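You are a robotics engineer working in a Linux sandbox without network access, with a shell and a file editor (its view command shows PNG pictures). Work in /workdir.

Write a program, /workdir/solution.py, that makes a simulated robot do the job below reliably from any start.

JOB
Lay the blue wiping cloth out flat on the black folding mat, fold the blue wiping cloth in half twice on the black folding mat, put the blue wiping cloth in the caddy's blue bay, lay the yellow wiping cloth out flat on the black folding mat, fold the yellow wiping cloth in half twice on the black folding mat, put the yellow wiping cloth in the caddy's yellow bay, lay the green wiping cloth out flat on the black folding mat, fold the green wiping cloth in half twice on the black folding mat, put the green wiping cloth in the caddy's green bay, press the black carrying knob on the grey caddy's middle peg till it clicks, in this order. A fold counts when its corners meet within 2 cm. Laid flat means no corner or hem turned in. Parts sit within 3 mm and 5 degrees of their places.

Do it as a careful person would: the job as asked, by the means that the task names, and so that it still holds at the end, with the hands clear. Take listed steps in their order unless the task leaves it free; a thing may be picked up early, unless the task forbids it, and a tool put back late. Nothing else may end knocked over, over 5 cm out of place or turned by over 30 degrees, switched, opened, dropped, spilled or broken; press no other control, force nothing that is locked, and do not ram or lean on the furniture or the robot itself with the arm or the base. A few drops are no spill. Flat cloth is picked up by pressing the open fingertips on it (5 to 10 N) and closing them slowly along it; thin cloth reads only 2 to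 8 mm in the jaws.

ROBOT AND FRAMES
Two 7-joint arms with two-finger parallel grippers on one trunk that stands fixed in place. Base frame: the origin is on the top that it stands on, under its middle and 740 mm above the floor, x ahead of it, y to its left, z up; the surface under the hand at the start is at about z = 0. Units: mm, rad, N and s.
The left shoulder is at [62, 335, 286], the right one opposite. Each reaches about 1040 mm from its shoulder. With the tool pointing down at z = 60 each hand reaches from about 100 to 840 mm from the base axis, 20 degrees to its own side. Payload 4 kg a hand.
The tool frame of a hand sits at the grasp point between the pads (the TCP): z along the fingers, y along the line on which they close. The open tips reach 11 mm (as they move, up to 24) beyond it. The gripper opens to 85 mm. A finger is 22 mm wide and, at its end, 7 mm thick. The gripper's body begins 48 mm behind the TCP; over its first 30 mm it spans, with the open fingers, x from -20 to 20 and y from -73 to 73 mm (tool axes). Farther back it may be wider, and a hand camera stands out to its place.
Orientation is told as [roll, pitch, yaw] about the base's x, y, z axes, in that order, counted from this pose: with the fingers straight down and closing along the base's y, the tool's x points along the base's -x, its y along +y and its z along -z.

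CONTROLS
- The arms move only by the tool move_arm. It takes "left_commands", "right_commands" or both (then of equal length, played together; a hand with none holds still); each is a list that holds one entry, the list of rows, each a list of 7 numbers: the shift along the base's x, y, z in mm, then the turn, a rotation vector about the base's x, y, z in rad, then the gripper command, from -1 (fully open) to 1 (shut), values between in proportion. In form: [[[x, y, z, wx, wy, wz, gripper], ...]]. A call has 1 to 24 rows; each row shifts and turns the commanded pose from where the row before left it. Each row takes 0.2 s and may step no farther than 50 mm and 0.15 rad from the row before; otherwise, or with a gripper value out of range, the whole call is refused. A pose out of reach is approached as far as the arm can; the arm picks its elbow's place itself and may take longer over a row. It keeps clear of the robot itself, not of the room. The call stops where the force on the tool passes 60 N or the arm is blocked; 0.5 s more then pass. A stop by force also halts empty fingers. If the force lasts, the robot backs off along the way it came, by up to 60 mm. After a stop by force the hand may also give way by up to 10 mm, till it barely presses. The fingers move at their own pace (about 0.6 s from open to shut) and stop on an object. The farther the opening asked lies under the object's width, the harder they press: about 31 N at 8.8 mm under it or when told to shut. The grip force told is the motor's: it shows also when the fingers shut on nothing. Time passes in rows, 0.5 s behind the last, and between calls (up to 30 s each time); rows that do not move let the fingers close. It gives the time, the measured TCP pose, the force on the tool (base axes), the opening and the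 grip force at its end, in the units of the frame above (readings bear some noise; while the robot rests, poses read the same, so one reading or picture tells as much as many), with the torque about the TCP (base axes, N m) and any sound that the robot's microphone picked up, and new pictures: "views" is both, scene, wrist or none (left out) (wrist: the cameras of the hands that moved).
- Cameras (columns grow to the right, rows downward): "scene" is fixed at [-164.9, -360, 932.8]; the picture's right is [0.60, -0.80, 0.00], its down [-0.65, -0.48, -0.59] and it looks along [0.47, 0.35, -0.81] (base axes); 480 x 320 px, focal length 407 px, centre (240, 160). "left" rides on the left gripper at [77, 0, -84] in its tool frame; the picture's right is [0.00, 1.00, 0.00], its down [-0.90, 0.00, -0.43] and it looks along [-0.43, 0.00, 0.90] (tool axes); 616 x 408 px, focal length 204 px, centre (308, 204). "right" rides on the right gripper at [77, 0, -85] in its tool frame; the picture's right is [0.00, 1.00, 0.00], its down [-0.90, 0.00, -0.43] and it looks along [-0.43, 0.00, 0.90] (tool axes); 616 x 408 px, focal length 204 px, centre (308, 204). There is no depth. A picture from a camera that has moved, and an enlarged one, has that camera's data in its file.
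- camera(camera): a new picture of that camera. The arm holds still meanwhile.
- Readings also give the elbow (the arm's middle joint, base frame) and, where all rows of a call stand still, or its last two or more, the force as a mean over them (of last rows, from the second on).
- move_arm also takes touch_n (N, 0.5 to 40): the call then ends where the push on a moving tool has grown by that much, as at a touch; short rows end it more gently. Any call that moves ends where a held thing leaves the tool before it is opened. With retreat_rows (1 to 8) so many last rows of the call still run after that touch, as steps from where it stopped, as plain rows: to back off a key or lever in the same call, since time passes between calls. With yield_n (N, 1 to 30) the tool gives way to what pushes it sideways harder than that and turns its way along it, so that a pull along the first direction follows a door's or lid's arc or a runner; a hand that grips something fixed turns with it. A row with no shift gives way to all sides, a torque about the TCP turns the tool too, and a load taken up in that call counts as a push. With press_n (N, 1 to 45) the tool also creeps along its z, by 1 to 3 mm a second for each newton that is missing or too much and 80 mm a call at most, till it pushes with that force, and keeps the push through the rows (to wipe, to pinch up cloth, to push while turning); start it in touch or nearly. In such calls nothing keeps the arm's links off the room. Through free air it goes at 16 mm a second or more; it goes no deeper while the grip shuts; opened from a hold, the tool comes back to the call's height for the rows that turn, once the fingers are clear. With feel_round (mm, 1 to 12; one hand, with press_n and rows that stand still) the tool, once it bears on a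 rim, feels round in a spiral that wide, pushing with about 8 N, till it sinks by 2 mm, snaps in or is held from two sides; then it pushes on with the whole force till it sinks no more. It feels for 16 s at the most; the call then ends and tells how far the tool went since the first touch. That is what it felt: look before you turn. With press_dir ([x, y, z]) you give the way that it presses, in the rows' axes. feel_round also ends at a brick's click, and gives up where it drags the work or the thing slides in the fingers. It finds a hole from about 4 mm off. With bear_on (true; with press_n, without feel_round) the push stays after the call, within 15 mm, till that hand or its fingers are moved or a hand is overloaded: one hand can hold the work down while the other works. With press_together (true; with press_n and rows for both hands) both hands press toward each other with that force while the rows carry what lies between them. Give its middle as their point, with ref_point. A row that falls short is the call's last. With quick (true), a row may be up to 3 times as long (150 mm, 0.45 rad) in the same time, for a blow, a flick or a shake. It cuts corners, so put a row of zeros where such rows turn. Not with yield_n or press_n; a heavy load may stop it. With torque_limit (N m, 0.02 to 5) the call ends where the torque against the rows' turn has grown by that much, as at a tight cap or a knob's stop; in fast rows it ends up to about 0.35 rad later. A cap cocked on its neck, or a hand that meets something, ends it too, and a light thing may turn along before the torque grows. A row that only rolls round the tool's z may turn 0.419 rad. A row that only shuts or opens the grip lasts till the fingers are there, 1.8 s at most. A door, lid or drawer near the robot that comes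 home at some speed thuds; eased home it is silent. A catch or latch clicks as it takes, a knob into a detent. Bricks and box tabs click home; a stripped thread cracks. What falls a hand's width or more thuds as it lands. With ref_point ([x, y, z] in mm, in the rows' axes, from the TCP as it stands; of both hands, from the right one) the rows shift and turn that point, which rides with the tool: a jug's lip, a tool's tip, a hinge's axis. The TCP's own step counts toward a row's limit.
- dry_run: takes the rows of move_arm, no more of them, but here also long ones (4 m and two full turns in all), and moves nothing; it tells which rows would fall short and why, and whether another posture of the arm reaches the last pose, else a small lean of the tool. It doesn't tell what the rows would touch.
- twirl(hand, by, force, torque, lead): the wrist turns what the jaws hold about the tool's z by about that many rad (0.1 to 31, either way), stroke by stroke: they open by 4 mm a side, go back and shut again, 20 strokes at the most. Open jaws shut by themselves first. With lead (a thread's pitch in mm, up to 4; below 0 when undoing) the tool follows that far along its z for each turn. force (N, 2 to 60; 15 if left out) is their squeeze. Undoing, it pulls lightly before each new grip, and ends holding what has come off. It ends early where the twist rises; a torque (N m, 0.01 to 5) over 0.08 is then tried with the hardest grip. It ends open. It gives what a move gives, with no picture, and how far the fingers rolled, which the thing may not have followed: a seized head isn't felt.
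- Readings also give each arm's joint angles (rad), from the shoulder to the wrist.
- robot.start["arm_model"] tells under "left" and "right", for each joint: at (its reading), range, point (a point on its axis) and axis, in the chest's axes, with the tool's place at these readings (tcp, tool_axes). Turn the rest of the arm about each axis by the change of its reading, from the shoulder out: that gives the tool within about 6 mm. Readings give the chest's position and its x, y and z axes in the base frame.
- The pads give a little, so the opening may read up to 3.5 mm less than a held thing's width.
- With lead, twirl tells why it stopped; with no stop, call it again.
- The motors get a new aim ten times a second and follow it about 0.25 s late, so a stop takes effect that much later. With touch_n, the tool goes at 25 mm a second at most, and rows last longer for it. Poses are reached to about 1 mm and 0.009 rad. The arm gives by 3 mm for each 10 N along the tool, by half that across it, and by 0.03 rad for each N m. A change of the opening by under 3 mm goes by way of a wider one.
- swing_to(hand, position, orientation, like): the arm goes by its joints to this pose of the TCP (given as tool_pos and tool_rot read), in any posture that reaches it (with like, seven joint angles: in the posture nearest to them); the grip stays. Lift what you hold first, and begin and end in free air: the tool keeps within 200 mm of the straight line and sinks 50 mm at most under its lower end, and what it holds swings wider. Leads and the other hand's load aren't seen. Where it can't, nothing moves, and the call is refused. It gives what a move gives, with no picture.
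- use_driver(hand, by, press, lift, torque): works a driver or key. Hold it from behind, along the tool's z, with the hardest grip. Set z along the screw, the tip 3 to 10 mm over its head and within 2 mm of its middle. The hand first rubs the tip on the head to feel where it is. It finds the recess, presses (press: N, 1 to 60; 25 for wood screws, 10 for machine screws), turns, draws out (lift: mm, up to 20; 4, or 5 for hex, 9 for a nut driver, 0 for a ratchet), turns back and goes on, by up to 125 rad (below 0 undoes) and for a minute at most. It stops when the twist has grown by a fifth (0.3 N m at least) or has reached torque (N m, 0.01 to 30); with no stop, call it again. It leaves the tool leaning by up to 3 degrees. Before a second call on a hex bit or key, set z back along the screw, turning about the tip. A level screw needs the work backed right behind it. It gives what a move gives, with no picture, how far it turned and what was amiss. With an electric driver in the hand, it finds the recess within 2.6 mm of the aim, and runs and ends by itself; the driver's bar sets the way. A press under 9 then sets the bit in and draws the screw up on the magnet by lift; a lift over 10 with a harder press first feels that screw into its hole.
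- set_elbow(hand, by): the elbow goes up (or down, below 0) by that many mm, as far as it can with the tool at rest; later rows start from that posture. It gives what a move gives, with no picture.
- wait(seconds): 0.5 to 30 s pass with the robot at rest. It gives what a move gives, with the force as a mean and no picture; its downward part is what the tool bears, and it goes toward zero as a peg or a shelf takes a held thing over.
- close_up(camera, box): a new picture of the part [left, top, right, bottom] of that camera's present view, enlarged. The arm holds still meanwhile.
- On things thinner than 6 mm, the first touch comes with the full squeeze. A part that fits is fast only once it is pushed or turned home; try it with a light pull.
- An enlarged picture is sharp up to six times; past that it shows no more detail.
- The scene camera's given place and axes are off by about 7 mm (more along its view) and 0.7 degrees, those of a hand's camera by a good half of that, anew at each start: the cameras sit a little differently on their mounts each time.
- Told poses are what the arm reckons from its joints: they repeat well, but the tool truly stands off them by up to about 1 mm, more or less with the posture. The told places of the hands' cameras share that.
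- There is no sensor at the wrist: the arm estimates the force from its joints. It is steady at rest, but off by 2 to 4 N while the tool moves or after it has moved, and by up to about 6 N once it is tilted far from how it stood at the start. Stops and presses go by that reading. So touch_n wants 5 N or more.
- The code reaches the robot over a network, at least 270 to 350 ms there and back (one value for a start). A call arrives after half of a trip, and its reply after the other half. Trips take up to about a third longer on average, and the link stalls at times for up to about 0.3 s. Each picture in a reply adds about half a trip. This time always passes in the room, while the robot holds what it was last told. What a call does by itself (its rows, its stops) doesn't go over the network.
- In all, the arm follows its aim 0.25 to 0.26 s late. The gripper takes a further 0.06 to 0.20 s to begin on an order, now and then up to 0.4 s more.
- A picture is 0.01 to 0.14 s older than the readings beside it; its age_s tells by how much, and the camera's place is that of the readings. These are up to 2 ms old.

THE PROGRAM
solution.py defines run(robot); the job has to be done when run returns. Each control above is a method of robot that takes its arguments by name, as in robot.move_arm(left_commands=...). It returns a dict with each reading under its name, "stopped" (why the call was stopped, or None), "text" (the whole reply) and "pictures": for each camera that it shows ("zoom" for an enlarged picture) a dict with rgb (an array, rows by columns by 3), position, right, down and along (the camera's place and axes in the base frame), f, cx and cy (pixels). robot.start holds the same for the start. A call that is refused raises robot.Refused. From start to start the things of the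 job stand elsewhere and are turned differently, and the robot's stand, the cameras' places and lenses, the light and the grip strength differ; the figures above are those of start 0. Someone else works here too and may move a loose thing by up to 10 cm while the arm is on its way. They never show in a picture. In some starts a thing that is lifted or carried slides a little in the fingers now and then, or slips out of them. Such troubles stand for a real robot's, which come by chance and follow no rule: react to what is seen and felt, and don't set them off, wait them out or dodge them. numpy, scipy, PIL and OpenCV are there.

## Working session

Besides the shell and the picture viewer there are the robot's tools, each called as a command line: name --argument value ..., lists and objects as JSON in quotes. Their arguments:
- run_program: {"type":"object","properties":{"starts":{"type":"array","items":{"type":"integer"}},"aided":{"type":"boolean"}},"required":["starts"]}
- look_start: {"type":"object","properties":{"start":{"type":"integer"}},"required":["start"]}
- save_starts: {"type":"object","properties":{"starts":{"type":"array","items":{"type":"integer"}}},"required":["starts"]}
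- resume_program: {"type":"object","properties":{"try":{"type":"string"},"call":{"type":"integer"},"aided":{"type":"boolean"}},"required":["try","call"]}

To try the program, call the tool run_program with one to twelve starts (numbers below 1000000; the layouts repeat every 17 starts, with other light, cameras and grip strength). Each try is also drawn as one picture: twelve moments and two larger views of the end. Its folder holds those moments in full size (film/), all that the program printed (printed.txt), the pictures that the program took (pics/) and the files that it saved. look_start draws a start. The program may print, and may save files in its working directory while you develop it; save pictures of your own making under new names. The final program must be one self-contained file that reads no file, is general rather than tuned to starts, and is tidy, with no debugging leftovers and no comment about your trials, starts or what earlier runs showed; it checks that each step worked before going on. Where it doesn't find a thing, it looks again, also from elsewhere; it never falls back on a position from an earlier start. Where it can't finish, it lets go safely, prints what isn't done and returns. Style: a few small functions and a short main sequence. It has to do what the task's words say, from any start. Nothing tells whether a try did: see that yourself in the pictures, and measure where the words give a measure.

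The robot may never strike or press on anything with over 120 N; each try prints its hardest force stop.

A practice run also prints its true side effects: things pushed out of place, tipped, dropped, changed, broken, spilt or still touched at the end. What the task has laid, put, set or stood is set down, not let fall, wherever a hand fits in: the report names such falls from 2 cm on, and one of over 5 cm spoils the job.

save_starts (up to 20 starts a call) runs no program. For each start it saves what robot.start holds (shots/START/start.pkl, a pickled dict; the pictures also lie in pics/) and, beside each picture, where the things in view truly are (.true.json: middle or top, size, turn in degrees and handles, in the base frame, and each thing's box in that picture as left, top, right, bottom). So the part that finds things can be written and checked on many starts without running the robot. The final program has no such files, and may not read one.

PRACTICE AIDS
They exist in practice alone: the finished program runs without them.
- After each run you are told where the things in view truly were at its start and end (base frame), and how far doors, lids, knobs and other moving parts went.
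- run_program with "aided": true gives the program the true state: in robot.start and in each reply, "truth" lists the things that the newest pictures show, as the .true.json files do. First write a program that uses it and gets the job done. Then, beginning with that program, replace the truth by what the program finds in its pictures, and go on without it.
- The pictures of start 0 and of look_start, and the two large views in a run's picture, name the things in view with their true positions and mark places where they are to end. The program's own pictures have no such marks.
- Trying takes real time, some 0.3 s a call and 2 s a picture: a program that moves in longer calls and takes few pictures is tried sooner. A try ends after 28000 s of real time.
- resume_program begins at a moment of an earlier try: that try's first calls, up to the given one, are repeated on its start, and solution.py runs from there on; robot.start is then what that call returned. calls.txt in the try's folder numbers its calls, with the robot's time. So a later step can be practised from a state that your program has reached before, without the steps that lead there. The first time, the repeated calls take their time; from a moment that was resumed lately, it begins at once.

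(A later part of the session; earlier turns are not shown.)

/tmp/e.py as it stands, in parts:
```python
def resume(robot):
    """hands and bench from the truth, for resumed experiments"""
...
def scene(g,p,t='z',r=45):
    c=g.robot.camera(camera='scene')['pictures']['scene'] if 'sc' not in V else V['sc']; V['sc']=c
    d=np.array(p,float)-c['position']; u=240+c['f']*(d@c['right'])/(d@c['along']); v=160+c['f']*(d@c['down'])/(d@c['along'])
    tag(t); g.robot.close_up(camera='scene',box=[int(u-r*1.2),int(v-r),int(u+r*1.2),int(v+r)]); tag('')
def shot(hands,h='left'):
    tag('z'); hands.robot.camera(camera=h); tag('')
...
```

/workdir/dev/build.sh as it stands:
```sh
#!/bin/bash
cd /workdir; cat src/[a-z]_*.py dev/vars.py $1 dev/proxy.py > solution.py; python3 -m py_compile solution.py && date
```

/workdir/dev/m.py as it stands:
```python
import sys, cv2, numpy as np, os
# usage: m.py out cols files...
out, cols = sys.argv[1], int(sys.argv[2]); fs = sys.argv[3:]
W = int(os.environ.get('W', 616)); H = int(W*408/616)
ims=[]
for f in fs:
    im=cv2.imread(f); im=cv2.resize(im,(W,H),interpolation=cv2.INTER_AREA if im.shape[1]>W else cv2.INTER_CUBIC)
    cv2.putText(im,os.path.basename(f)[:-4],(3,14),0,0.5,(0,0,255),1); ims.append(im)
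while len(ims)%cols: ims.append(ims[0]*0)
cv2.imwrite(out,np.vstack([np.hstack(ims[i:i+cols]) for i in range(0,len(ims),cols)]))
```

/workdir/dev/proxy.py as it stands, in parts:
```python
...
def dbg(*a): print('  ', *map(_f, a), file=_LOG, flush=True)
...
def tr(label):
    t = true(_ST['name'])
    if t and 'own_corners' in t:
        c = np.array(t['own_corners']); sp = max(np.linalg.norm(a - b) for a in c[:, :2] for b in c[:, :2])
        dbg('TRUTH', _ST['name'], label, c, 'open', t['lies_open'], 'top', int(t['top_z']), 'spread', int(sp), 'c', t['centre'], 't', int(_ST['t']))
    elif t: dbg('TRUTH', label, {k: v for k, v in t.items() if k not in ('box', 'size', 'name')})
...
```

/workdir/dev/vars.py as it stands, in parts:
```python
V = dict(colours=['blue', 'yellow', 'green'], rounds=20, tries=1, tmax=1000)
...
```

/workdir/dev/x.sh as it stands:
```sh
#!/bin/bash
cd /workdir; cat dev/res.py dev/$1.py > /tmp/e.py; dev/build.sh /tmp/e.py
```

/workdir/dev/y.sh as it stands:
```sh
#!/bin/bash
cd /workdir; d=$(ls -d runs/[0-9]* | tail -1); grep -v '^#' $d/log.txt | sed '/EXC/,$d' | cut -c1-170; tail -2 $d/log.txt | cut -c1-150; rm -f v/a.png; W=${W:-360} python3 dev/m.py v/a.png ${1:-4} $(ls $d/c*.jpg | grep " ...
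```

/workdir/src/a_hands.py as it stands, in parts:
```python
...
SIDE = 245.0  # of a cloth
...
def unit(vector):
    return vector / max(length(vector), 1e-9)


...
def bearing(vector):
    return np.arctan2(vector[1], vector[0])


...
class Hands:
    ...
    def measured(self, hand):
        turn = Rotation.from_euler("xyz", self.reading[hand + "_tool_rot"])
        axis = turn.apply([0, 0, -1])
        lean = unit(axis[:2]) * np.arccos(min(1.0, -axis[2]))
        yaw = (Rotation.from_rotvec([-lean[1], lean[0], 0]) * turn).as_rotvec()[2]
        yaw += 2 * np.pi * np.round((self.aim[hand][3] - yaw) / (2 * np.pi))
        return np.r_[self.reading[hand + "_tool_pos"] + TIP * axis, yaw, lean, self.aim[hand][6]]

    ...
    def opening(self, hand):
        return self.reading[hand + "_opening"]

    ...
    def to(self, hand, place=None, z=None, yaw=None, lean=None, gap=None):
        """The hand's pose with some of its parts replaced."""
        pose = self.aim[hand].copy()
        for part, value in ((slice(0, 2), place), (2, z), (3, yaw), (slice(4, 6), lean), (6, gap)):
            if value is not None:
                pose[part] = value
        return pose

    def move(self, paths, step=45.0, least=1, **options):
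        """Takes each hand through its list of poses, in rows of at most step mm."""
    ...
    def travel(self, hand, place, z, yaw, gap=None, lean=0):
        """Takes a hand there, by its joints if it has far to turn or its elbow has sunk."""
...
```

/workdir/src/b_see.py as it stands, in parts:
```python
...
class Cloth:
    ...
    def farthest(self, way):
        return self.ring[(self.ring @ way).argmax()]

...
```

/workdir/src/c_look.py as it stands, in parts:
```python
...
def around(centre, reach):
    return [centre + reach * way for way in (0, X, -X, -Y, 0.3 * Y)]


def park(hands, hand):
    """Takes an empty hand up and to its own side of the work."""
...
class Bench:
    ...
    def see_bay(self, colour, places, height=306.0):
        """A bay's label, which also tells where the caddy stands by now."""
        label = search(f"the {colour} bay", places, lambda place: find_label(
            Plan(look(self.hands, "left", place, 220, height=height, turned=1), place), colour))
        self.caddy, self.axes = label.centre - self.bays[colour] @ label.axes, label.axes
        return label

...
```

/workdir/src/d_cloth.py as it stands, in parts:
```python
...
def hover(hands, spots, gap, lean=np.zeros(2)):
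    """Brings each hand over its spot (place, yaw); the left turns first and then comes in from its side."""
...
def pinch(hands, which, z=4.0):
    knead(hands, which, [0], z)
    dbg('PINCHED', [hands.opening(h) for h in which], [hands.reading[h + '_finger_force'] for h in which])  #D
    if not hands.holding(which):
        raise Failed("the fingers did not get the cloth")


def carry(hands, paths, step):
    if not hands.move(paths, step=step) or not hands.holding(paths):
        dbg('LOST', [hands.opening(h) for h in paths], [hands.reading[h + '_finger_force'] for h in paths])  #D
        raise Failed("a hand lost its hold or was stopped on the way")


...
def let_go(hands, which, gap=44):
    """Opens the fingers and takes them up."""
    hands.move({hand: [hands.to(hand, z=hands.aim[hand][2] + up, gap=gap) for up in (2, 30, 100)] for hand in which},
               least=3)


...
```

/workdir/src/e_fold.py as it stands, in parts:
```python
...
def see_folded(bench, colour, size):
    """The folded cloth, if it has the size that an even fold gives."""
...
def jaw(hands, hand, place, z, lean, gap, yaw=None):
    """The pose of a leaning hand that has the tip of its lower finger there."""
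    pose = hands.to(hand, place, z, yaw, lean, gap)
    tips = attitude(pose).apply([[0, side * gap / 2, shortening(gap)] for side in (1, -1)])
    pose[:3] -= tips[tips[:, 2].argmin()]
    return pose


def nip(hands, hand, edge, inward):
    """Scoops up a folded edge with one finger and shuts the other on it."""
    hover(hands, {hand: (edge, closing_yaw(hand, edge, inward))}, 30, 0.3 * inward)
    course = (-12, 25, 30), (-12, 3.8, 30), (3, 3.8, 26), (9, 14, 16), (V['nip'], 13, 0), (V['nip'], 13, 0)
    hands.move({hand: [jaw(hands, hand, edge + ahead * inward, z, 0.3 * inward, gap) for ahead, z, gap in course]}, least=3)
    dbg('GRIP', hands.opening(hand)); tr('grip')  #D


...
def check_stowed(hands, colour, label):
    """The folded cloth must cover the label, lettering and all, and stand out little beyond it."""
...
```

View /workdir/v/a.png

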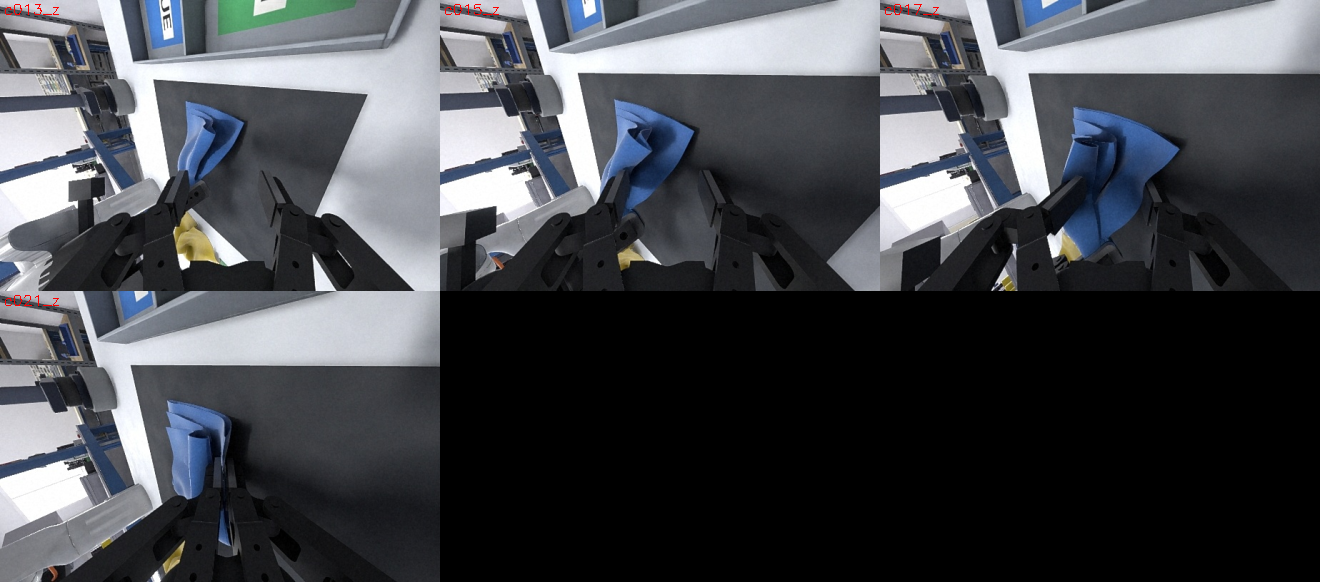

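```bash
cd /workdir
cat > dev/e81.py <<'E'
V['cal']=dict(right=[4.3,2.2,-1.1],left=[3.4,3.7,.4]); V['pics']=1
def stowB(hands, pack, colour, label):
    (sd, al), way = pack.box.axes, label.axes[1]
    hand, other = 'left', 'right'; side, along = -al, -sd
    out = unit(side - along); lean = .75*along
    hands.travel("left", pack.centre + 100 * sd + 200 * al, 150, bearing(side))
    nip(hands, other, pack.farthest(out), -out)
    held = hands.place(other)
    corner = pack.farthest(-side - along)
    carry(hands, {other: [hands.to(other, held - 15 * out, 60, lean=-0.7 * out)]}, 15)
    tr('raised')
    hands.travel(hand, corner + 45 * side - 30 * along, 70, bearing(side), 75, lean); shot(hands)
    entry, place = corner + 72 * side + 26 * along, corner + 52 * side + 26 * along
    hands.move({hand: [jaw(hands, hand, entry - 45 * along, 9, lean, 75)]}, step=20); shot(hands)
    hands.move({hand: [jaw(hands, hand, p, 9, lean, 75) for p in (entry, place)]}, step=8); shot(hands); tr('in')
    hands.move({hand: [jaw(hands, hand, place, 9, lean, gap) for gap in (60, 45, 30, 15, 0, 0)],
                other: [hands.to(other, held + (5 - 0.3 * z) * out, z) for z in (48, 36, 26, 20, 18, 18)]}, least=2)
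    tr('shut')
    let_go(hands, [other], 24)
    hands.move({other: [hands.to(other, held + 120 * side, 160, lean=0)]})
    shot(hands); dbg('CLAMP', hands.opening(hand)); tr('clamp')
    carry(hands, {"left": [hands.to("left", hands.place("left") + back * along, z, lean=lean * along)
                           for back, z, lean in ((25, 60, 0.75), (60, 120, 0.6), (80, 170, 0.5))]}, 15)
    course = [hands.to("left", label.centre + ahead * way + 9 * X, z, label.angle + np.pi, lean * way) for ahead, z, lean in
              ((70, 170, .75), (75, 125, .75), (40, 95, .75), (5, 60, 0.7), (-15, 35, 0.6), (-33, 12, 0.45))]
    carry(hands, {"left": course[:2]}, 20)
    tr('up'); shot(hands)
    carry(hands, {"left": course[2:]}, 12); shot(hands); tr('down')
    let_go(hands, ["left"], 20)
def run(robot):
    g,b=resume(robot); V['nip']=12
    pack=see_folded(b,'blue',(SIDE/2,SIDE/2))
    park(g,'right'); label=b.see_bay('yellow', around(b.caddy - 20 * Y, 70))
    stowB(g,pack,'blue',label); check_stowed(g,'blue',label)
E
dev/x.sh e81
```

```text
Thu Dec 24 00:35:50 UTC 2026
```

resume_program --try "067_start23" --call 92 --aided true

```text
start 23: the program ran to its end; ended at 318 s after 22 calls; force stops 0; side effects: wc blue is still touched; picture: runs/081_start23/film.png
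truly, at the start (base frame, mm): blue wiping cloth middle [374.0, -57.0, 20.0], its own corners [[415.0, 31.0, 3.0], [406.0, -72.0, 3.0], [375.0, -175.0, 3.0], [318.0, -11.0, 22.0]], 32% lying open; black folding mat top [360.0, -95.0, 2.0], turned -90.0 degrees; caddy's blue bay top [278.0, 165.0, 4.0], turned -90.0 degrees; yellow wiping cloth middle [275.0, -389.0, 15.0], its own corners [[225.0, -398.0, 25.0], [237.0, -458.0, 1.0], [407.0, -368.0, 4.0], [226.0, -275.0, 5.0]], 43% lying open; caddy's yellow bay top [278.0, 330.0, 4.0], turned -90.0 degrees; green wiping cloth middle [492.0, -421.0, 14.0], its own corners [[391.0, -338.0, 1.0], [535.0, -395.0, 1.0], [592.0, -435.0, 1.0], [520.0, -530.0, 7.0]], 40% lying open; caddy's green bay top [443.0, 165.0, 4.0], turned -90.0 degrees; black carrying knob middle [474.0, 357.0, 29.0], turned -14.0 degrees; grey caddy middle [360.0, 248.0, 27.0], turned -90.0 degrees; glove box middle [670.0, 140.0, 30.0], turned -93.0 degrees; swab box middle [670.0, -70.0, 23.0], turned -91.0 degrees; hand paste tin middle [670.0, -260.0, 30.0], turned -90.0 degrees; hairnet box middle [670.0, -460.0, 35.0], turned -87.0 degrees
truly, at the end (base frame, mm): blue wiping cloth middle [356.0, -45.0, 7.0], its own corners [[298.0, 17.0, 3.0], [302.0, 5.0, 10.0], [302.0, 8.0, 10.0], [296.0, 18.0, 3.0]], 27% lying open; black folding mat top [360.0, -95.0, 2.0], turned -90.0 degrees; caddy's blue bay top [278.0, 165.0, 4.0], turned -90.0 degrees; yellow wiping cloth middle [275.0, -389.0, 15.0], its own corners [[225.0, -398.0, 25.0], [237.0, -458.0, 1.0], [407.0, -368.0, 4.0], [226.0, -275.0, 5.0]], 43% lying open; caddy's yellow bay top [278.0, 330.0, 4.0], turned -90.0 degrees; green wiping cloth middle [492.0, -421.0, 14.0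], its own corners [[391.0, -338.0, 1.0], [535.0, -395.0, 1.0], [592.0, -435.0, 1.0], [520.0, -530.0, 7.0]], 40% lying open; caddy's green bay top [443.0, 165.0, 4.0], turned -90.0 degrees; black carrying knob middle [474.0, 357.0, 29.0], turned -14.0 degrees; swab box middle [670.0, -70.0, 23.0], turned -91.0 degrees; grey caddy middle [360.0, 248.0, 27.0], turned -90.0 degrees; hand paste tin middle [670.0, -260.0, 30.0], turned -90.0 degrees; glove box middle [670.0, 140.0, 30.0], turned -93.0 degrees
^^^^^^^^^^^^^^^^^
                           for back, z, lean in ((25, 60, 0.75), (60, 120, 0.6), (80, 170, 0.5))]}, 15)
                           ^^^^^^^^^^^^^^^^^^^^^^^^^^^^^^^^^^^^^^^^^^^^^^^^^^^^^^^^^^^^^^^^^^^^^^^^^^^^
  File "solution.py", line 566, in carry
    raise Failed("a hand lost its hold or was stopped on the way")
<run_path>.Failed: a hand lost its hold or was stopped on the way
```

```bash
cd /workdir; W=400 dev/y.sh 4; grep '^#' $(ls -d runs/[0-9]* | tail -1)/log.txt | grep -v camer | cut -c1-150 | tail -13
```

```text
   FOLDED [129,126] 0.96 0.01 [361,-32] 26.16
   TRUTH blue folded [[304,29,3],[303,20,8],[300,27,7],[302,31,4]] open 0.27 top 16 spread 11 c [360,-30,5] t 278
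   GRIP 1.60
   TRUTH blue grip [[306,27,3],[311,17,10],[310,19,9],[304,28,3]] open 0.26 top 20 spread 13 c [364,-34,5] t 302
   TRUTH blue raised [[306,22,3],[312,14,10],[311,15,9],[305,24,3]] open 0.24 top 63 spread 12 c [364,-36,14] t 304
   TEXT left hand out of reach, approached as far as the arm can: row 3 (row 3: the arm would meet the other arm; short by 7.0 mm and 0.017 rad)
   TRUTH blue in [[308,18,3],[314,10,10],[313,11,9],[307,20,3]] open 0.24 top 60 spread 12 c [364,-42,12] t 310
   TEXT left hand out of reach, approached as far as the arm can: row 1 (row 1: the arm would meet the other arm; short by 16.0 mm and 0.017 rad)
   TEXT right hand out of reach, approached as far as the arm can: row 1 (row 1: the arm would meet the other arm; short by 7.0 mm and 0.017 rad)
   TRUTH blue shut [[308,18,3],[314,10,10],[313,11,9],[307,20,3]] open 0.24 top 60 spread 12 c [364,-42,12] t 313
   TEXT right hand out of reach, approached as far as the arm can: row 6 (row 6: the arm would meet the other arm; short by 7.0 mm and 0.0 rad)
   TEXT right hand out of reach, approached as far as the arm can: row 1 (row 1: the arm would meet the other arm; short by 21.0 mm and 0.105 rad)
   CLAMP 68.30
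   TRUTH blue clamp [[308,18,3],[313,6,10],[313,9,10],[307,20,3]] open 0.27 top 20 spread 15 c [366,-45,6] t 316
   TEXT left hand out of reach, approached as far as the arm can: row 1 (row 1: the arm would meet the other arm; short by 4.0 mm and 0.0 rad)
   LOST [0] [32]
<run_path>.Failed: a hand lost its hold or was stopped on the way

00:37
#6 [6] t=283.5 close  
#7 [12] t=294.3 swing  l=[459,168,174] y-1.6 F[0,0,0] o=30.0/0.1 e[216,245]
#8 [13] t=295.3 move_  l=[420,200,224] y-1.5 F[0,-1,-1] o=30.0/0.0 e[157,280]
#9 [15] t=298.2 move_  r=[428,-98,113] y-2.3 F[-1,0,0] o=30.0/0.0 e[280,-228]
#10 [23] t=302.6 move_  r=[420,-90,37] y-2.3 F[-2,1,3] o=1.6/41.6 e[321,-214]
#11 [30] t=304.4 move_  r=[415,-84,78] y-2.3 F[-1,0,1] o=1.6/42.0 e[371,-277]
#12 [38] t=306.9 move_  l=[472,-14,90] y-1.6 F[-2,7,6] o=75.3/0.0 e[415,138]
#14 [47] t=308.9 move_  l=[435,-34,47] y-1.5 F[8,24,9] o=75.3/0.1 e[407,133]
#16 [54] t=310.9 move_  l=[417,-39,44] y-1.5 F[12,15,2] o=75.3/0.0 e[401,120]
#18 [62] t=313.0 move_  l=[417,-39,44] y-1.5 F[11,16,3] o=68.3/0.0 e[400,120] r=[411,-92,76] y-2.4 F[-10,-17,-2] o=1.6/42.3 e[371,-292]
#19 [70] t=315.1 move_  r=[414,-91,97] y-2.4 F[-7,-14,-3] o=24.0/0.0 e[361,-291]
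#20 [73] t=316.1 move_  r=[414,-92,97] y-2.4 F[-6,-14,-2] o=24.0/0.0 e[361,-291]
#22 [81] t=318.2 move_  l=[409,-40,49] y-1.5 F[8,13,-2] o=0.0/31.9 e[398,117]
```

View /workdir/v/a.png

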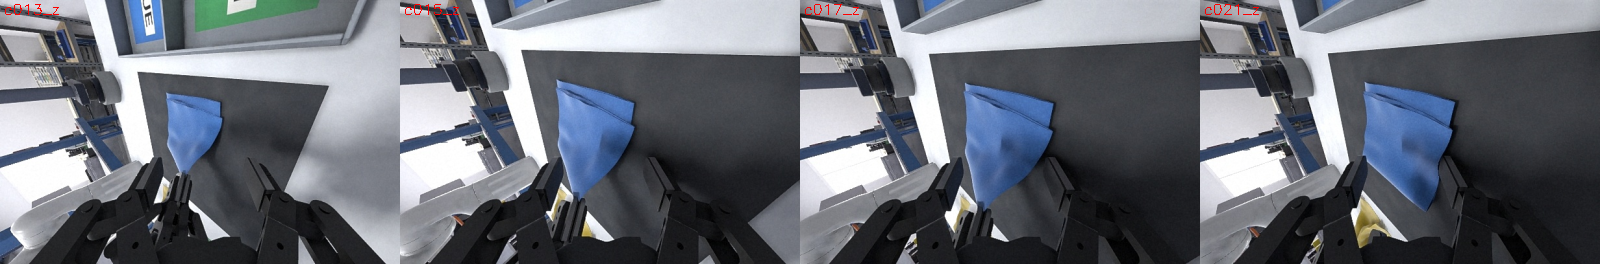

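```bash
cd /workdir
cat > dev/e82.py <<'E'
V['cal']=dict(right=[4.3,2.2,-1.1],left=[3.4,3.7,.4]); V['pics']=1
def stowB(hands, pack, colour, label):
    (sd, al), way = pack.box.axes, unit(label.axes[0]-label.axes[1])
    out = unit(sd - al); hand='left'
    nip(hands, hand, pack.farthest(out), -out); shot(hands)
    held = hands.place(hand)
    carry(hands, {hand: [hands.to(hand, held - back * out, z) for back, z in ((15, 60), (60, 130), (110, 190), (120, 235))]}, 15)
    tr('hang'); shot(hands); scene(hands, hands.measured(hand)[:3]-[0,0,80])
    course = [hands.to("left", label.centre + ahead * way, z, lean= -lean * way) for ahead, z, lean in
              ((-110, 235, .3), (-115, 175, .5), (-75, 145, .6), (-20, 100, 0.6), (30, 55, 0.6), (72, 13, 0.45))]
    carry(hands, {"left": course[:2]}, 20)
    tr('up'); shot(hands)
    carry(hands, {"left": course[2:4]}, 12); shot(hands); tr('mid')
    carry(hands, {"left": course[4:]}, 12); shot(hands); tr('down')
    let_go(hands, ["left"], 20)
def run(robot):
    g,b=resume(robot); V['nip']=12
    pack=see_folded(b,'blue',(SIDE/2,SIDE/2))
    park(g,'right'); label=b.see_bay('yellow', around(b.caddy - 20 * Y, 70))
    stowB(g,pack,'blue',label); check_stowed(g,'blue',label)
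E
dev/x.sh e82
```

```text
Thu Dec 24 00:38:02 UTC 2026
```

resume_program --try "067_start23" --call 92 --aided true

```text
start 23: the program ran to its end; ended at 311 s after 19 calls; force stops 0; side effects: wc caddy is still touched; wc blue is still touched; picture: runs/082_start23/film.png
truly, at the start (base frame, mm): blue wiping cloth middle [374.0, -57.0, 20.0], its own corners [[415.0, 31.0, 3.0], [406.0, -72.0, 3.0], [375.0, -175.0, 3.0], [318.0, -11.0, 22.0]], 32% lying open; black folding mat top [360.0, -95.0, 2.0], turned -90.0 degrees; caddy's blue bay top [278.0, 165.0, 4.0], turned -90.0 degrees; yellow wiping cloth middle [275.0, -389.0, 15.0], its own corners [[225.0, -398.0, 25.0], [237.0, -458.0, 1.0], [407.0, -368.0, 4.0], [226.0, -275.0, 5.0]], 43% lying open; caddy's yellow bay top [278.0, 330.0, 4.0], turned -90.0 degrees; green wiping cloth middle [492.0, -421.0, 14.0], its own corners [[391.0, -338.0, 1.0], [535.0, -395.0, 1.0], [592.0, -435.0, 1.0], [520.0, -530.0, 7.0]], 40% lying open; caddy's green bay top [443.0, 165.0, 4.0], turned -90.0 degrees; black carrying knob middle [474.0, 357.0, 29.0], turned -14.0 degrees; grey caddy middle [360.0, 248.0, 27.0], turned -90.0 degrees; glove box middle [670.0, 140.0, 30.0], turned -93.0 degrees; swab box middle [670.0, -70.0, 23.0], turned -91.0 degrees; hand paste tin middle [670.0, -260.0, 30.0], turned -90.0 degrees; hairnet box middle [670.0, -460.0, 35.0], turned -87.0 degrees
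truly, at the end (base frame, mm): blue wiping cloth middle [256.0, 323.0, 11.0], its own corners [[198.0, 361.0, 40.0], [203.0, 357.0, 23.0], [203.0, 365.0, 18.0], [199.0, 361.0, 42.0]], 27% lying open; caddy's blue bay top [278.0, 165.0, 4.0], turned -90.0 degrees; yellow wiping cloth middle [275.0, -389.0, 15.0], its own corners [[225.0, -398.0, 25.0], [237.0, -458.0, 1.0], [407.0, -368.0, 4.0], [226.0, -275.0, 5.0]], 43% lying open; caddy's yellow bay top [278.0, 330.0, 4.0], turned -90.0 degrees; green wiping cloth middle [492.0, -421.0, 14.0], its own corners [[391.0, -338.0, 1.0], [535.0, -395.0, 1.0], [592.0, -435.0, 1.0], [520.0, -530.0, 7.0]], 40% lying open; caddy's green bay top [443.0, 165.0, 4.0], turned -90.0 degrees; black carrying knob middle [474.0, 357.0, 29.0], turned -14.0 degrees; grey caddy middle [360.0, 248.0, 27.0], turned -90.0 degrees; hairnet box middle [670.0, -460.0, 35.0], turned -87.0 degrees; hand paste tin middle [670.0, -260.0, 30.0], turned -90.0 degrees; glove box middle [670.0, 140.0, 30.0], turned -93.0 degrees
lue',label); check_stowed(g,'blue',label)
    ~~~~~^^^^^^^^^^^^^^^^^^^^^
  File "solution.py", line 1150, in stowB
    carry(hands, {"left": course[4:]}, 12); shot(hands); tr('down')
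    ~~~~~^^^^^^^^^^^^^^^^^^^^^^^^^^^^^^^^^
  File "solution.py", line 566, in carry
    raise Failed("a hand lost its hold or was stopped on the way")
<run_path>.Failed: a hand lost its hold or was stopped on the way
```

```bash
cd /workdir; W=400 dev/y.sh 4
```

```text
   FOLDED [129,126] 0.96 0.01 [361,-32] 26.16
   TRUTH blue folded [[304,29,3],[303,20,8],[300,27,7],[302,31,4]] open 0.27 top 16 spread 11 c [360,-30,5] t 278
   GRIP 1.60
   TRUTH blue grip [[305,23,3],[311,8,10],[309,12,10],[304,24,3]] open 0.25 top 38 spread 17 c [366,-37,8] t 289
   TRUTH blue hang [[309,-29,66],[296,1,96],[311,-15,87],[305,-25,67]] open 0.10 top 242 spread 32 c [316,-3,156] t 295
   TRUTH blue up [[157,385,10],[154,423,39],[166,405,29],[149,398,11]] open 0.11 top 181 spread 38 c [176,411,99] t 303
   TRUTH blue mid [[183,374,1],[160,403,20],[163,414,19],[145,406,1]] open 0.22 top 107 spread 49 c [213,374,50] t 307
   LOST [1.6] [43]
<run_path>.Failed: a hand lost its hold or was stopped on the way

00:41
```

View /workdir/v/a.png

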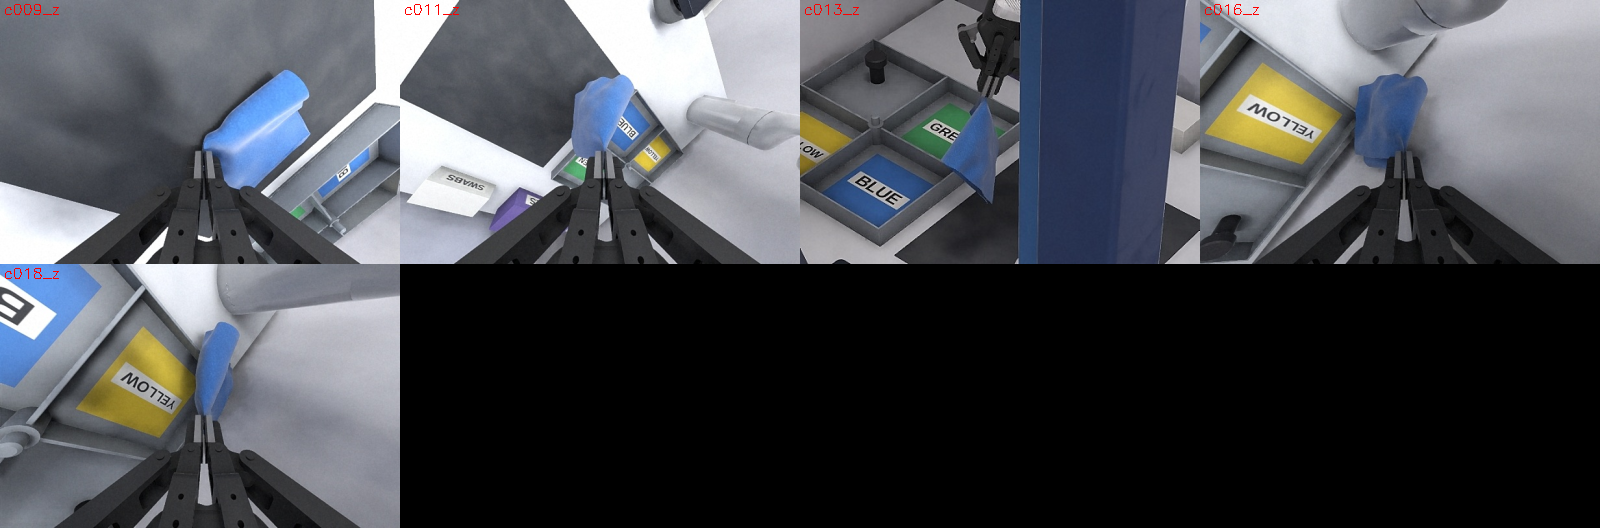

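```bash
cd /workdir
cat > dev/e83.py <<'E'
V['cal']=dict(right=[4.3,2.2,-1.1],left=[3.4,3.7,.4]); V['pics']=1
def stowB(hands, pack, colour, label):
    (sd, al), way = pack.box.axes, label.axes[1]
    hand, other = 'left', 'right'
    out = unit(sd + al); lean = -.7*al
    N = pack.box.centre + pack.box.size/2 @ pack.box.axes
    held = N - 22 * out
    hover(hands, {other: (held, bearing(out))}, 76, 0.05*out)
    pinch(hands, [other], 3); tr('pinch')
    carry(hands, {other: [hands.to(other, held - 22 * al - 6 * sd, 52, lean=0.5 * al - 0.25 * sd)]}, 15)
    tr('raised')
    edge = N - 66 * sd - 25 * al
    hands.travel(hand, edge + 10 * al, 80, bearing(-sd), 60, lean); shot(hands)
    place = edge - 30 * al
    hands.move({hand: [jaw(hands, hand, place + 48 * al, 10, lean, 60)]}, step=20); shot(hands)
    hands.move({hand: [jaw(hands, hand, place, 10, lean, 60)]}, step=8); shot(hands); tr('in')
    hands.move({hand: [jaw(hands, hand, place, 11, lean, gap) for gap in (45, 30, 15, 0, 0)],
                other: [hands.to(other, z=z) for z in (45, 36, 28, 20, 15)]}, least=2)
    tr('shut')
    let_go(hands, [other], 30)
    hands.move({other: [hands.to(other, held - 120 * al, 160, lean=0)]})
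    shot(hands); dbg('CLAMP', hands.opening(hand)); tr('clamp')
    park(hands, other)
    carry(hands, {"left": [hands.to("left", hands.place("left") - back * al, z, lean=-lean * al)
                           for back, z, lean in ((25, 60, 0.7), (60, 120, 0.4), (80, 170, 0))]}, 15)
    course = [hands.to("left", label.centre + ahead * way, z, label.angle + np.pi, lean * way) for ahead, z, lean in
              ((65, 170, .75), (68, 125, .75), (40, 95, .75), (5, 60, 0.7), (-15, 35, 0.6), (-33, 12, 0.45))]
    carry(hands, {"left": course[:2]}, 20)
    tr('up'); shot(hands)
    carry(hands, {"left": course[2:]}, 12); shot(hands); tr('down')
    let_go(hands, ["left"], 20)
def run(robot):
    g,b=resume(robot); V['lean']=.85; V['z']=120
    pack=see_folded(b,'blue',(SIDE/2,SIDE/2))
    park(g,'right'); label=b.see_bay('yellow', around(b.caddy - 20 * Y, 70))
    stowB(g,pack,'blue',label); check_stowed(g,'blue',label)
E
dev/x.sh e83
```

```text
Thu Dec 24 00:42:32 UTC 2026
```

resume_program --try "067_start23" --call 92 --aided true

```text
start 23: the program ran to its end; ended at 363 s after 33 calls; force stops 0; side effects: none; picture: runs/083_start23/film.png
truly, at the start (base frame, mm): blue wiping cloth middle [374.0, -57.0, 20.0], its own corners [[415.0, 31.0, 3.0], [406.0, -72.0, 3.0], [375.0, -175.0, 3.0], [318.0, -11.0, 22.0]], 32% lying open; black folding mat top [360.0, -95.0, 2.0], turned -90.0 degrees; caddy's blue bay top [278.0, 165.0, 4.0], turned -90.0 degrees; yellow wiping cloth middle [275.0, -389.0, 15.0], its own corners [[225.0, -398.0, 25.0], [237.0, -458.0, 1.0], [407.0, -368.0, 4.0], [226.0, -275.0, 5.0]], 43% lying open; caddy's yellow bay top [278.0, 330.0, 4.0], turned -90.0 degrees; green wiping cloth middle [492.0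, -421.0, 14.0], its own corners [[391.0, -338.0, 1.0], [535.0, -395.0, 1.0], [592.0, -435.0, 1.0], [520.0, -530.0, 7.0]], 40% lying open; caddy's green bay top [443.0, 165.0, 4.0], turned -90.0 degrees; black carrying knob middle [474.0, 357.0, 29.0], turned -14.0 degrees; grey caddy middle [360.0, 248.0, 27.0], turned -90.0 degrees; glove box middle [670.0, 140.0, 30.0], turned -93.0 degrees; swab box middle [670.0, -70.0, 23.0], turned -91.0 degrees; hand paste tin middle [670.0, -260.0, 30.0], turned -90.0 degrees; hairnet box middle [670.0, -460.0, 35.0], turned -87.0 degrees
truly, at the end (base frame, mm): blue wiping cloth middle [279.0, 328.0, 13.0], its own corners [[198.0, 352.0, 31.0], [271.0, 321.0, 18.0], [280.0, 349.0, 17.0], [314.0, 365.0, 19.0]], 25% lying open; black folding mat top [360.0, -95.0, 2.0], turned -90.0 degrees; caddy's blue bay top [278.0, 165.0, 4.0], turned -90.0 degrees; yellow wiping cloth middle [275.0, -389.0, 15.0], its own corners [[225.0, -398.0, 25.0], [237.0, -458.0, 1.0], [407.0, -368.0, 4.0], [226.0, -275.0, 5.0]], 43% lying open; caddy's yellow bay top [278.0, 330.0, 4.0], turned -90.0 degrees; green wiping cloth middle [492.0, -421.0, 14.0], its own corners [[391.0, -338.0, 1.0], [535.0, -395.0, 1.0], [592.0, -435.0, 1.0], [520.0, -530.0, 7.0]], 40% lying open; caddy's green bay top [443.0, 165.0, 4.0], turned -90.0 degrees; black carrying knob middle [474.0, 357.0, 29.0], turned -14.0 degrees; grey caddy middle [360.0, 248.0, 27.0], turned -90.0 degrees; hairnet box middle [670.0, -460.0, 35.0], turned -87.0 degrees; hand paste tin middle [670.0, -260.0, 30.0], turned -90.0 degrees
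try: _run(_Proxy(robot))
         ~~~~^^^^^^^^^^^^^^^
  File "solution.py", line 1172, in run
    stowB(g,pack,'blue',label); check_stowed(g,'blue',label)
                                ~~~~~~~~~~~~^^^^^^^^^^^^^^^^
  File "solution.py", line 970, in check_stowed
    raise Failed(f"the {colour} cloth does not lie folded in its bay")
<run_path>.Failed: the blue cloth does not lie folded in its bay
```

```bash
cd /workdir; W=400 dev/y.sh 4
```

```text
   FOLDED [129,126] 0.96 0.01 [361,-32] 26.16
   TRUTH blue folded [[304,29,3],[303,20,8],[300,27,7],[302,31,4]] open 0.27 top 16 spread 11 c [360,-30,5] t 278
   PINCHED [3.2] [40]
   TRUTH blue pinch [[321,34,3],[313,26,9],[314,33,9],[321,36,4]] open 0.22 top 35 spread 12 c [361,-29,9] t 306
   TRUTH blue raised [[331,30,3],[346,12,12],[328,25,11],[337,30,6]] open 0.20 top 71 spread 23 c [359,-44,23] t 308
   TEXT the left upper arm leant on something, up to 86 N
   TEXT stopped in row 3 (left hand): the arm was blocked (upper arm on something outside); the commanded pose is now the measured one
   TEXT the left upper arm leant on something, up to 20 N
   TEXT stopped in row 3 (left hand): the arm was blocked; the commanded pose is now the measured one
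   TEXT the left upper arm leant on something, up to 5 N
   TRUTH blue in [[340,22,3],[341,-12,7],[342,7,19],[347,19,3]] open 0.19 top 68 spread 34 c [361,-51,22] t 323
   TEXT the left upper arm leant on something, up to 67 N
   TEXT stopped in row 7 (left hand): the arm was blocked (upper arm on something outside); the commanded pose is now the measured one
   TRUTH blue shut [[337,21,3],[347,-21,6],[353,-6,18],[346,15,4]] open 0.20 top 53 spread 43 c [361,-50,15] t 325
   TEXT the left upper arm leant on something, up to 8 N
   TEXT the left upper arm leant on something, up to 10 N
   CLAMP 5.70
   TRUTH blue clamp [[337,21,3],[347,-21,6],[353,-6,18],[347,15,4]] open 0.21 top 50 spread 43 c [361,-49,14] t 330
   TEXT the left upper arm leant on something, up to 7 N
   TEXT the left upper arm leant on something, up to 8 N
   TEXT the left upper arm leant on something, up to 6 N
   TRUTH blue up [[291,448,31],[269,424,123],[284,444,106],[306,422,73]] open 0.13 top 170 spread 37 c [288,406,98] t 346
   TRUTH blue down [[239,400,36],[271,319,25],[282,346,13],[314,363,15]] open 0.20 top 59 spread 87 c [282,332,17] t 351
   TRUTH blue bay [[198,352,31],[271,321,18],[280,349,17],[314,365,19]] open 0.25 top 40 spread 116 c [279,328,13] t 362
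   STOWED [170,124] 0.67 [-9,-4] 0.93 0.11
<run_path>.Failed: the blue cloth does not lie folded in its bay

00:46
```

View /workdir/v/a.png

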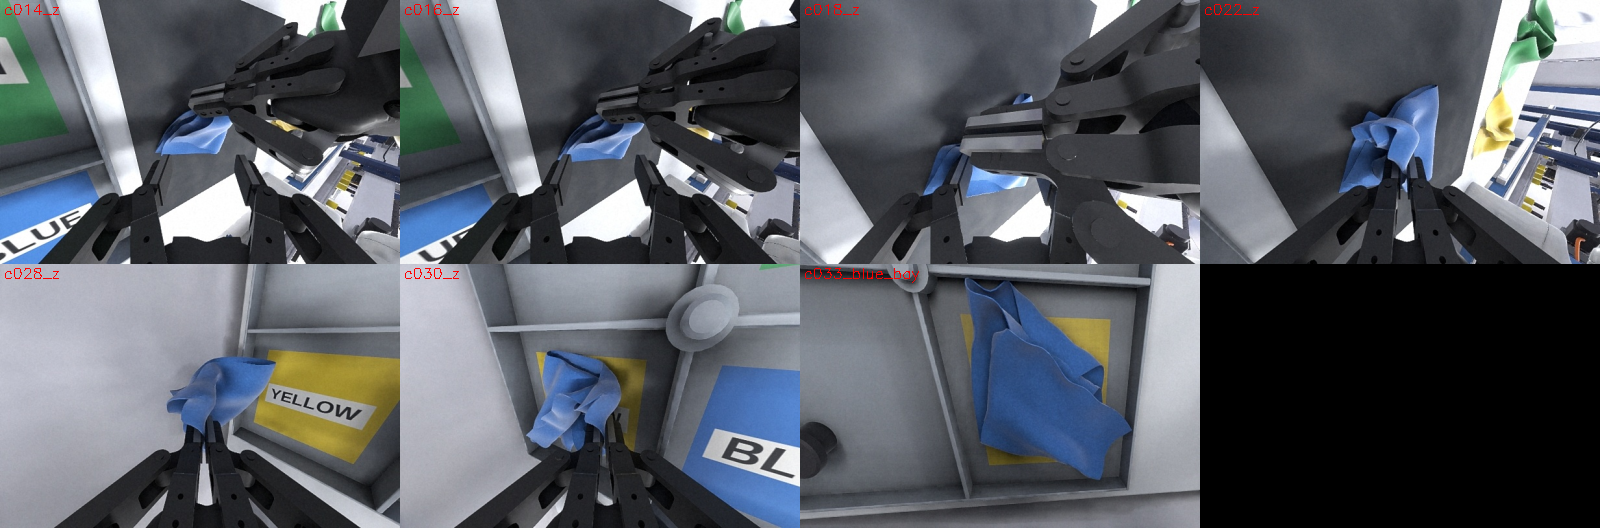

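```bash
cd /workdir; cat dev/e63.py; tail -12 dev/e61.py; for r in 061 062 063 067; do echo $r; grep -h "GRIP\|TRUTH\|END\|grip" runs/${r}_start23/log.txt | cut -c1-130 | tail -6; done
```

```text
V['cal']=dict(right=[4.3,2.2,-1.1],left=[3.4,3.7,.4])
def run(robot):
    g,b=resume(robot); R='right'; L='left'
    def pic(t,p): tag('z'); g.picture(R,np.r_[p,45],85); tag(''); tr(t); dbg(g.reading['left_contact_force'],g.opening(L))
    st=see_folded(b,'blue',(SIDE/2,SIDE/2)); sd,al=st.box.axes
    p=(st.farthest(sd-al)+st.farthest(-sd-al))/2; p=st.ring[length(st.ring-p).argmin()]
    hover(g,{L:(p,bearing(sd))},44,0.5*al)
    grip_fold(g,L,p,al,17,.5,8)
    tag('z'); g.picture(L,g.measured(L)[:3],70); tag(''); tr('grip')
    g.move({L:[g.to(L,p+30*al,60),g.to(L,p+70*al,120),g.to(L,p+90*al,165)]},step=15)
    tag('z'); g.picture(L,g.measured(L)[:3],70); tag(''); tr('hang')
    c=np.array([278,165.]); w=X
    g.move({L:[g.to(L,c-115*w,165,g.aim[L][3]+QUARTER,-.5*w)]},step=20)
    g.travel(R,np.array([330,-30.]),90,0,85,lean=.35*Y)
    for a,z,t in ((-110,128,.5),(-50,105,.5),(0,60,.5),(25,35,.4),(46,11,.25)):
        g.move({L:[g.to(L,c+a*w,z,lean=-t*w)]},step=12); pic(str(a),c-20*w) if a in(0,46) else tr(str(a))
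    let_go(g,[L],20)
    g.travel(R,np.array([400,-300.]),200,0); tag('z'); look(g,L,c,100,height=220); tag(''); tr('done')
    g.move({R:[jaw(g,R,q-20*al,11,T*al,60,yaw+.35)]},step=20); pic('before')
    g.move({R:[jaw(g,R,q+20*al,11,T*al,60)]},step=8); pic('in')
    q=C+35*sd
    g.move({R:[jaw(g,R,q+20*al,11,T*al,60,yaw)]},step=8); pic('slid')
    g.move({R:[jaw(g,R,q+20*al,11,T*al,x) for x in (45,30,15,0,0)],L:[g.to(L,p-x*sd+4*al,z) for x,z in ((20,50),(16,40),(12,30),(10,20),(10,15))]},least=2); pic('shut')
    let_go(g,[L],30); g.move({L:[g.to(L,p+60*sd+100*al,160,lean=0)]}); g.travel(L,np.array([560,280.]),200,-.5); pic('free')
    s=g.place(R); e=D+35*sd-17*al
    for f,z,t in ((0.1,55,.75),(0.35,85,.5),(0.6,80,.2),(0.85,55,-.2),(1,14,-.5)):
        g.move({R:[g.to(R,s+f*(e-s),z,lean=t*al)]},step=15)
        if f>.5: pic(str(f))
    g.move({R:[g.to(R,gap=20),g.to(R,e+25*al,25,gap=20),g.to(R,e+40*al,100,gap=20)]},least=3); tr('done')
    tag('z'); look(g,R,e-50*al,100,height=220); tag(''); tr('done')
061
   TRUTH blue free [[302,26,3],[311,-208,25],[308,-211,30],[298,25,3]] open 0.50 top 30 spread 237 c [361,-94,6] t 256
   TRUTH blue 0.6 [[302,26,3],[308,-72,99],[305,-72,104],[298,25,3]] open 0.30 top 104 spread 98 c [358,-58,26] t 262
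   TRUTH blue 0.85 [[302,27,3],[308,-12,75],[305,-10,79],[301,27,3]] open 0.26 top 79 spread 39 c [360,-34,18] t 264
   TRUTH blue 1 [[303,27,3],[307,25,33],[304,28,35],[301,29,3]] open 0.25 top 35 spread 7 c [360,-21,8] t 266
   TRUTH blue done [[302,27,3],[303,39,9],[303,45,9],[300,29,4]] open 0.27 top 21 spread 18 c [360,-21,6] t 269
   TRUTH blue done [[302,27,3],[303,39,9],[303,45,9],[300,29,4]] open 0.27 top 21 spread 18 c [360,-21,6] t 272
062
   TRUTH blue -50 [[193,99,16],[173,132,16],[166,118,12],[178,105,8]] open 0.15 top 121 spread 38 c [207,165,63] t 318
   TRUTH blue 0 [[217,97,5],[206,127,7],[199,116,7],[205,102,5]] open 0.20 top 86 spread 31 c [252,165,35] t 320
   TRUTH blue 25 [[218,98,5],[207,127,11],[201,116,13],[206,102,6]] open 0.24 top 52 spread 31 c [263,165,17] t 322
   TRUTH blue 46 [[229,98,5],[217,127,13],[213,116,15],[218,103,7]] open 0.25 top 33 spread 31 c [278,164,10] t 324
   TRUTH blue done [[229,98,5],[218,126,13],[214,117,16],[218,103,7]] open 0.27 top 21 spread 30 c [279,165,8] t 327
   TRUTH blue done [[229,98,5],[218,126,13],[214,117,16],[218,103,7]] open 0.27 top 21 spread 30 c [279,165,8] t 331
063
   TRUTH blue -110 [[187,123,12],[153,106,19],[159,112,9],[178,120,7]] open 0.08 top 137 spread 38 c [166,165,71] t 315
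   TRUTH blue -50 [[191,108,3],[170,107,11],[169,110,4],[177,110,1]] open 0.13 top 114 spread 22 c [204,165,55] t 317
   TRUTH blue 0 [[198,105,5],[199,104,20],[198,104,21],[198,106,18]] open 0.20 top 69 spread 2 c [244,164,24] t 319
   TRUTH blue 25 [[204,106,5],[202,105,13],[198,105,13],[198,107,7]] open 0.23 top 45 spread 6 c [256,164,14] t 321
   TRUTH blue 46 [[216,106,5],[217,104,13],[213,105,13],[211,107,8]] open 0.25 top 25 spread 6 c [271,164,7] t 323
   TRUTH blue done [[216,106,5],[217,104,13],[213,105,13],[211,107,7]] open 0.27 top 18 spread 6 c [272,164,7] t 330
067
   END [330,1]
   TRUTH blue end [[304,29,3],[307,10,30],[301,13,31],[303,31,4]] open 0.27 top 32 spread 21 c [360,-31,7] t 271
   TRUTH blue folded [[304,29,3],[303,20,8],[300,27,7],[302,31,4]] open 0.27 top 16 spread 11 c [360,-30,5] t 277
   GRIP 0.80
    grip_fold(hands, edge, along, 4)
  File "solution.py", line 897, in grip_fold
```

```bash
cd /workdir; ls runs/063_start23 | grep -v jpg; grep -rl "def grip_fold" . 2>/dev/null | head -3; grep -v '^#' runs/063_start23/log.txt | head -6 | cut -c1-150; grep '^#' runs/063_start23/log.txt | head -9 | cut -c1-130; tail -22 runs/063_start23/calls.txt | head -5 | cut -c1-600
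```

```text
calls.txt
film
film.png
log.pkl
log.txt
pics
printed.txt
solution.py
./dev/e68.py
./runs/065_start23/solution.py
./runs/064_start23/solution.py
   FOLDED [131,131] 0.93 0.02 [362,-19]
   TRUTH blue folded [[302,27,3],[303,39,9],[303,45,9],[300,29,4]] open 0.27 top 21 spread 18 c [360,-21,6] t 275
   grip 4.10
   TRUTH blue grip [[301,29,3],[300,40,9],[300,46,9],[298,31,4]] open 0.27 top 21 spread 17 c [360,-16,5] t 299
   TRUTH blue hang [[323,-17,49],[305,23,55],[310,13,46],[319,-5,44]] open 0.08 top 173 spread 43 c [362,13,109] t 303
   TRUTH blue -110 [[187,123,12],[153,106,19],[159,112,9],[178,120,7]] open 0.08 top 137 spread 38 c [166,165,71] t 315
#1 [1] t=0 camer  
#2 [2] t=275.2 move_ blue_fold r=[379,-108,330] y-0.9 F[-1,0,0] o=20.5/0.1 e[130,-293]
#3 [2] t=275.2 close blue_fold 
#4 [4] t=278.2 move_  r=[420,-399,224] y-1.7 F[-1,-1,1] o=20.5/0.0 e[161,-329]
#5 [15] t=293.4 swing  l=[363,-83,174] y0.0 F[0,0,0] o=30.0/0.0 e[207,144]
#6 [16] t=295.1 move_  l=[365,-94,112] y0.0 F[0,0,-2] o=44.0/0.1 e[218,7]
#7 [25] t=299.9 move_  l=[363,-78,29] y0.0 F[0,0,-1] o=4.1/6.4 e[229,-5]
#8 [27] t=299.9 close z 
#9 [39] t=303.8 move_  l=[362,-4,185] y0.0 F[0,0,-1] o=3.5/5.5 e[198,78]
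106 275.5 s close_up
107 278.2 s move_arm
108 293.4 s swing_to
109 295.1 s move_arm
110 299.9 s move_arm
```

```bash
cd /workdir; grep -A12 "def grip_fold" runs/063_start23/solution.py | head -16; W=500 python3 dev/m.py v/a.png 3 runs/063_start23/c003*.jpg runs/063_start23/c008*.jpg runs/063_start23/c010*.jpg
```

```text
def grip_fold(g,h,p,inw,bite=16,t=.5,z=7):
    g.move({h:[jaw(g,h,p+(bite-gap*np.cos(t))*inw,zz,t*inw,gap) for zz,gap in ((35,36),(z,36),(z,18),(z,0),(z,0))]},least=4); dbg('grip',g.opening(h))
V['cal']=dict(right=[4.3,2.2,-1.1],left=[3.4,3.7,.4])
def run(robot):
    g,b=resume(robot); R='right'; L='left'
    def pic(t,p): tag('z'); g.picture(R,np.r_[p,45],85); tag(''); tr(t); dbg(g.reading['left_contact_force'],g.opening(L))
    st=see_folded(b,'blue',(SIDE/2,SIDE/2)); sd,al=st.box.axes
    p=(st.farthest(sd-al)+st.farthest(-sd-al))/2; p=st.ring[length(st.ring-p).argmin()]
    hover(g,{L:(p,bearing(sd))},44,0.5*al)
    grip_fold(g,L,p,al,17,.5,8)
    tag('z'); g.picture(L,g.measured(L)[:3],70); tag(''); tr('grip')
    g.move({L:[g.to(L,p+30*al,60),g.to(L,p+70*al,120),g.to(L,p+90*al,165)]},step=15)
    tag('z'); g.picture(L,g.measured(L)[:3],70); tag(''); tr('hang')
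```

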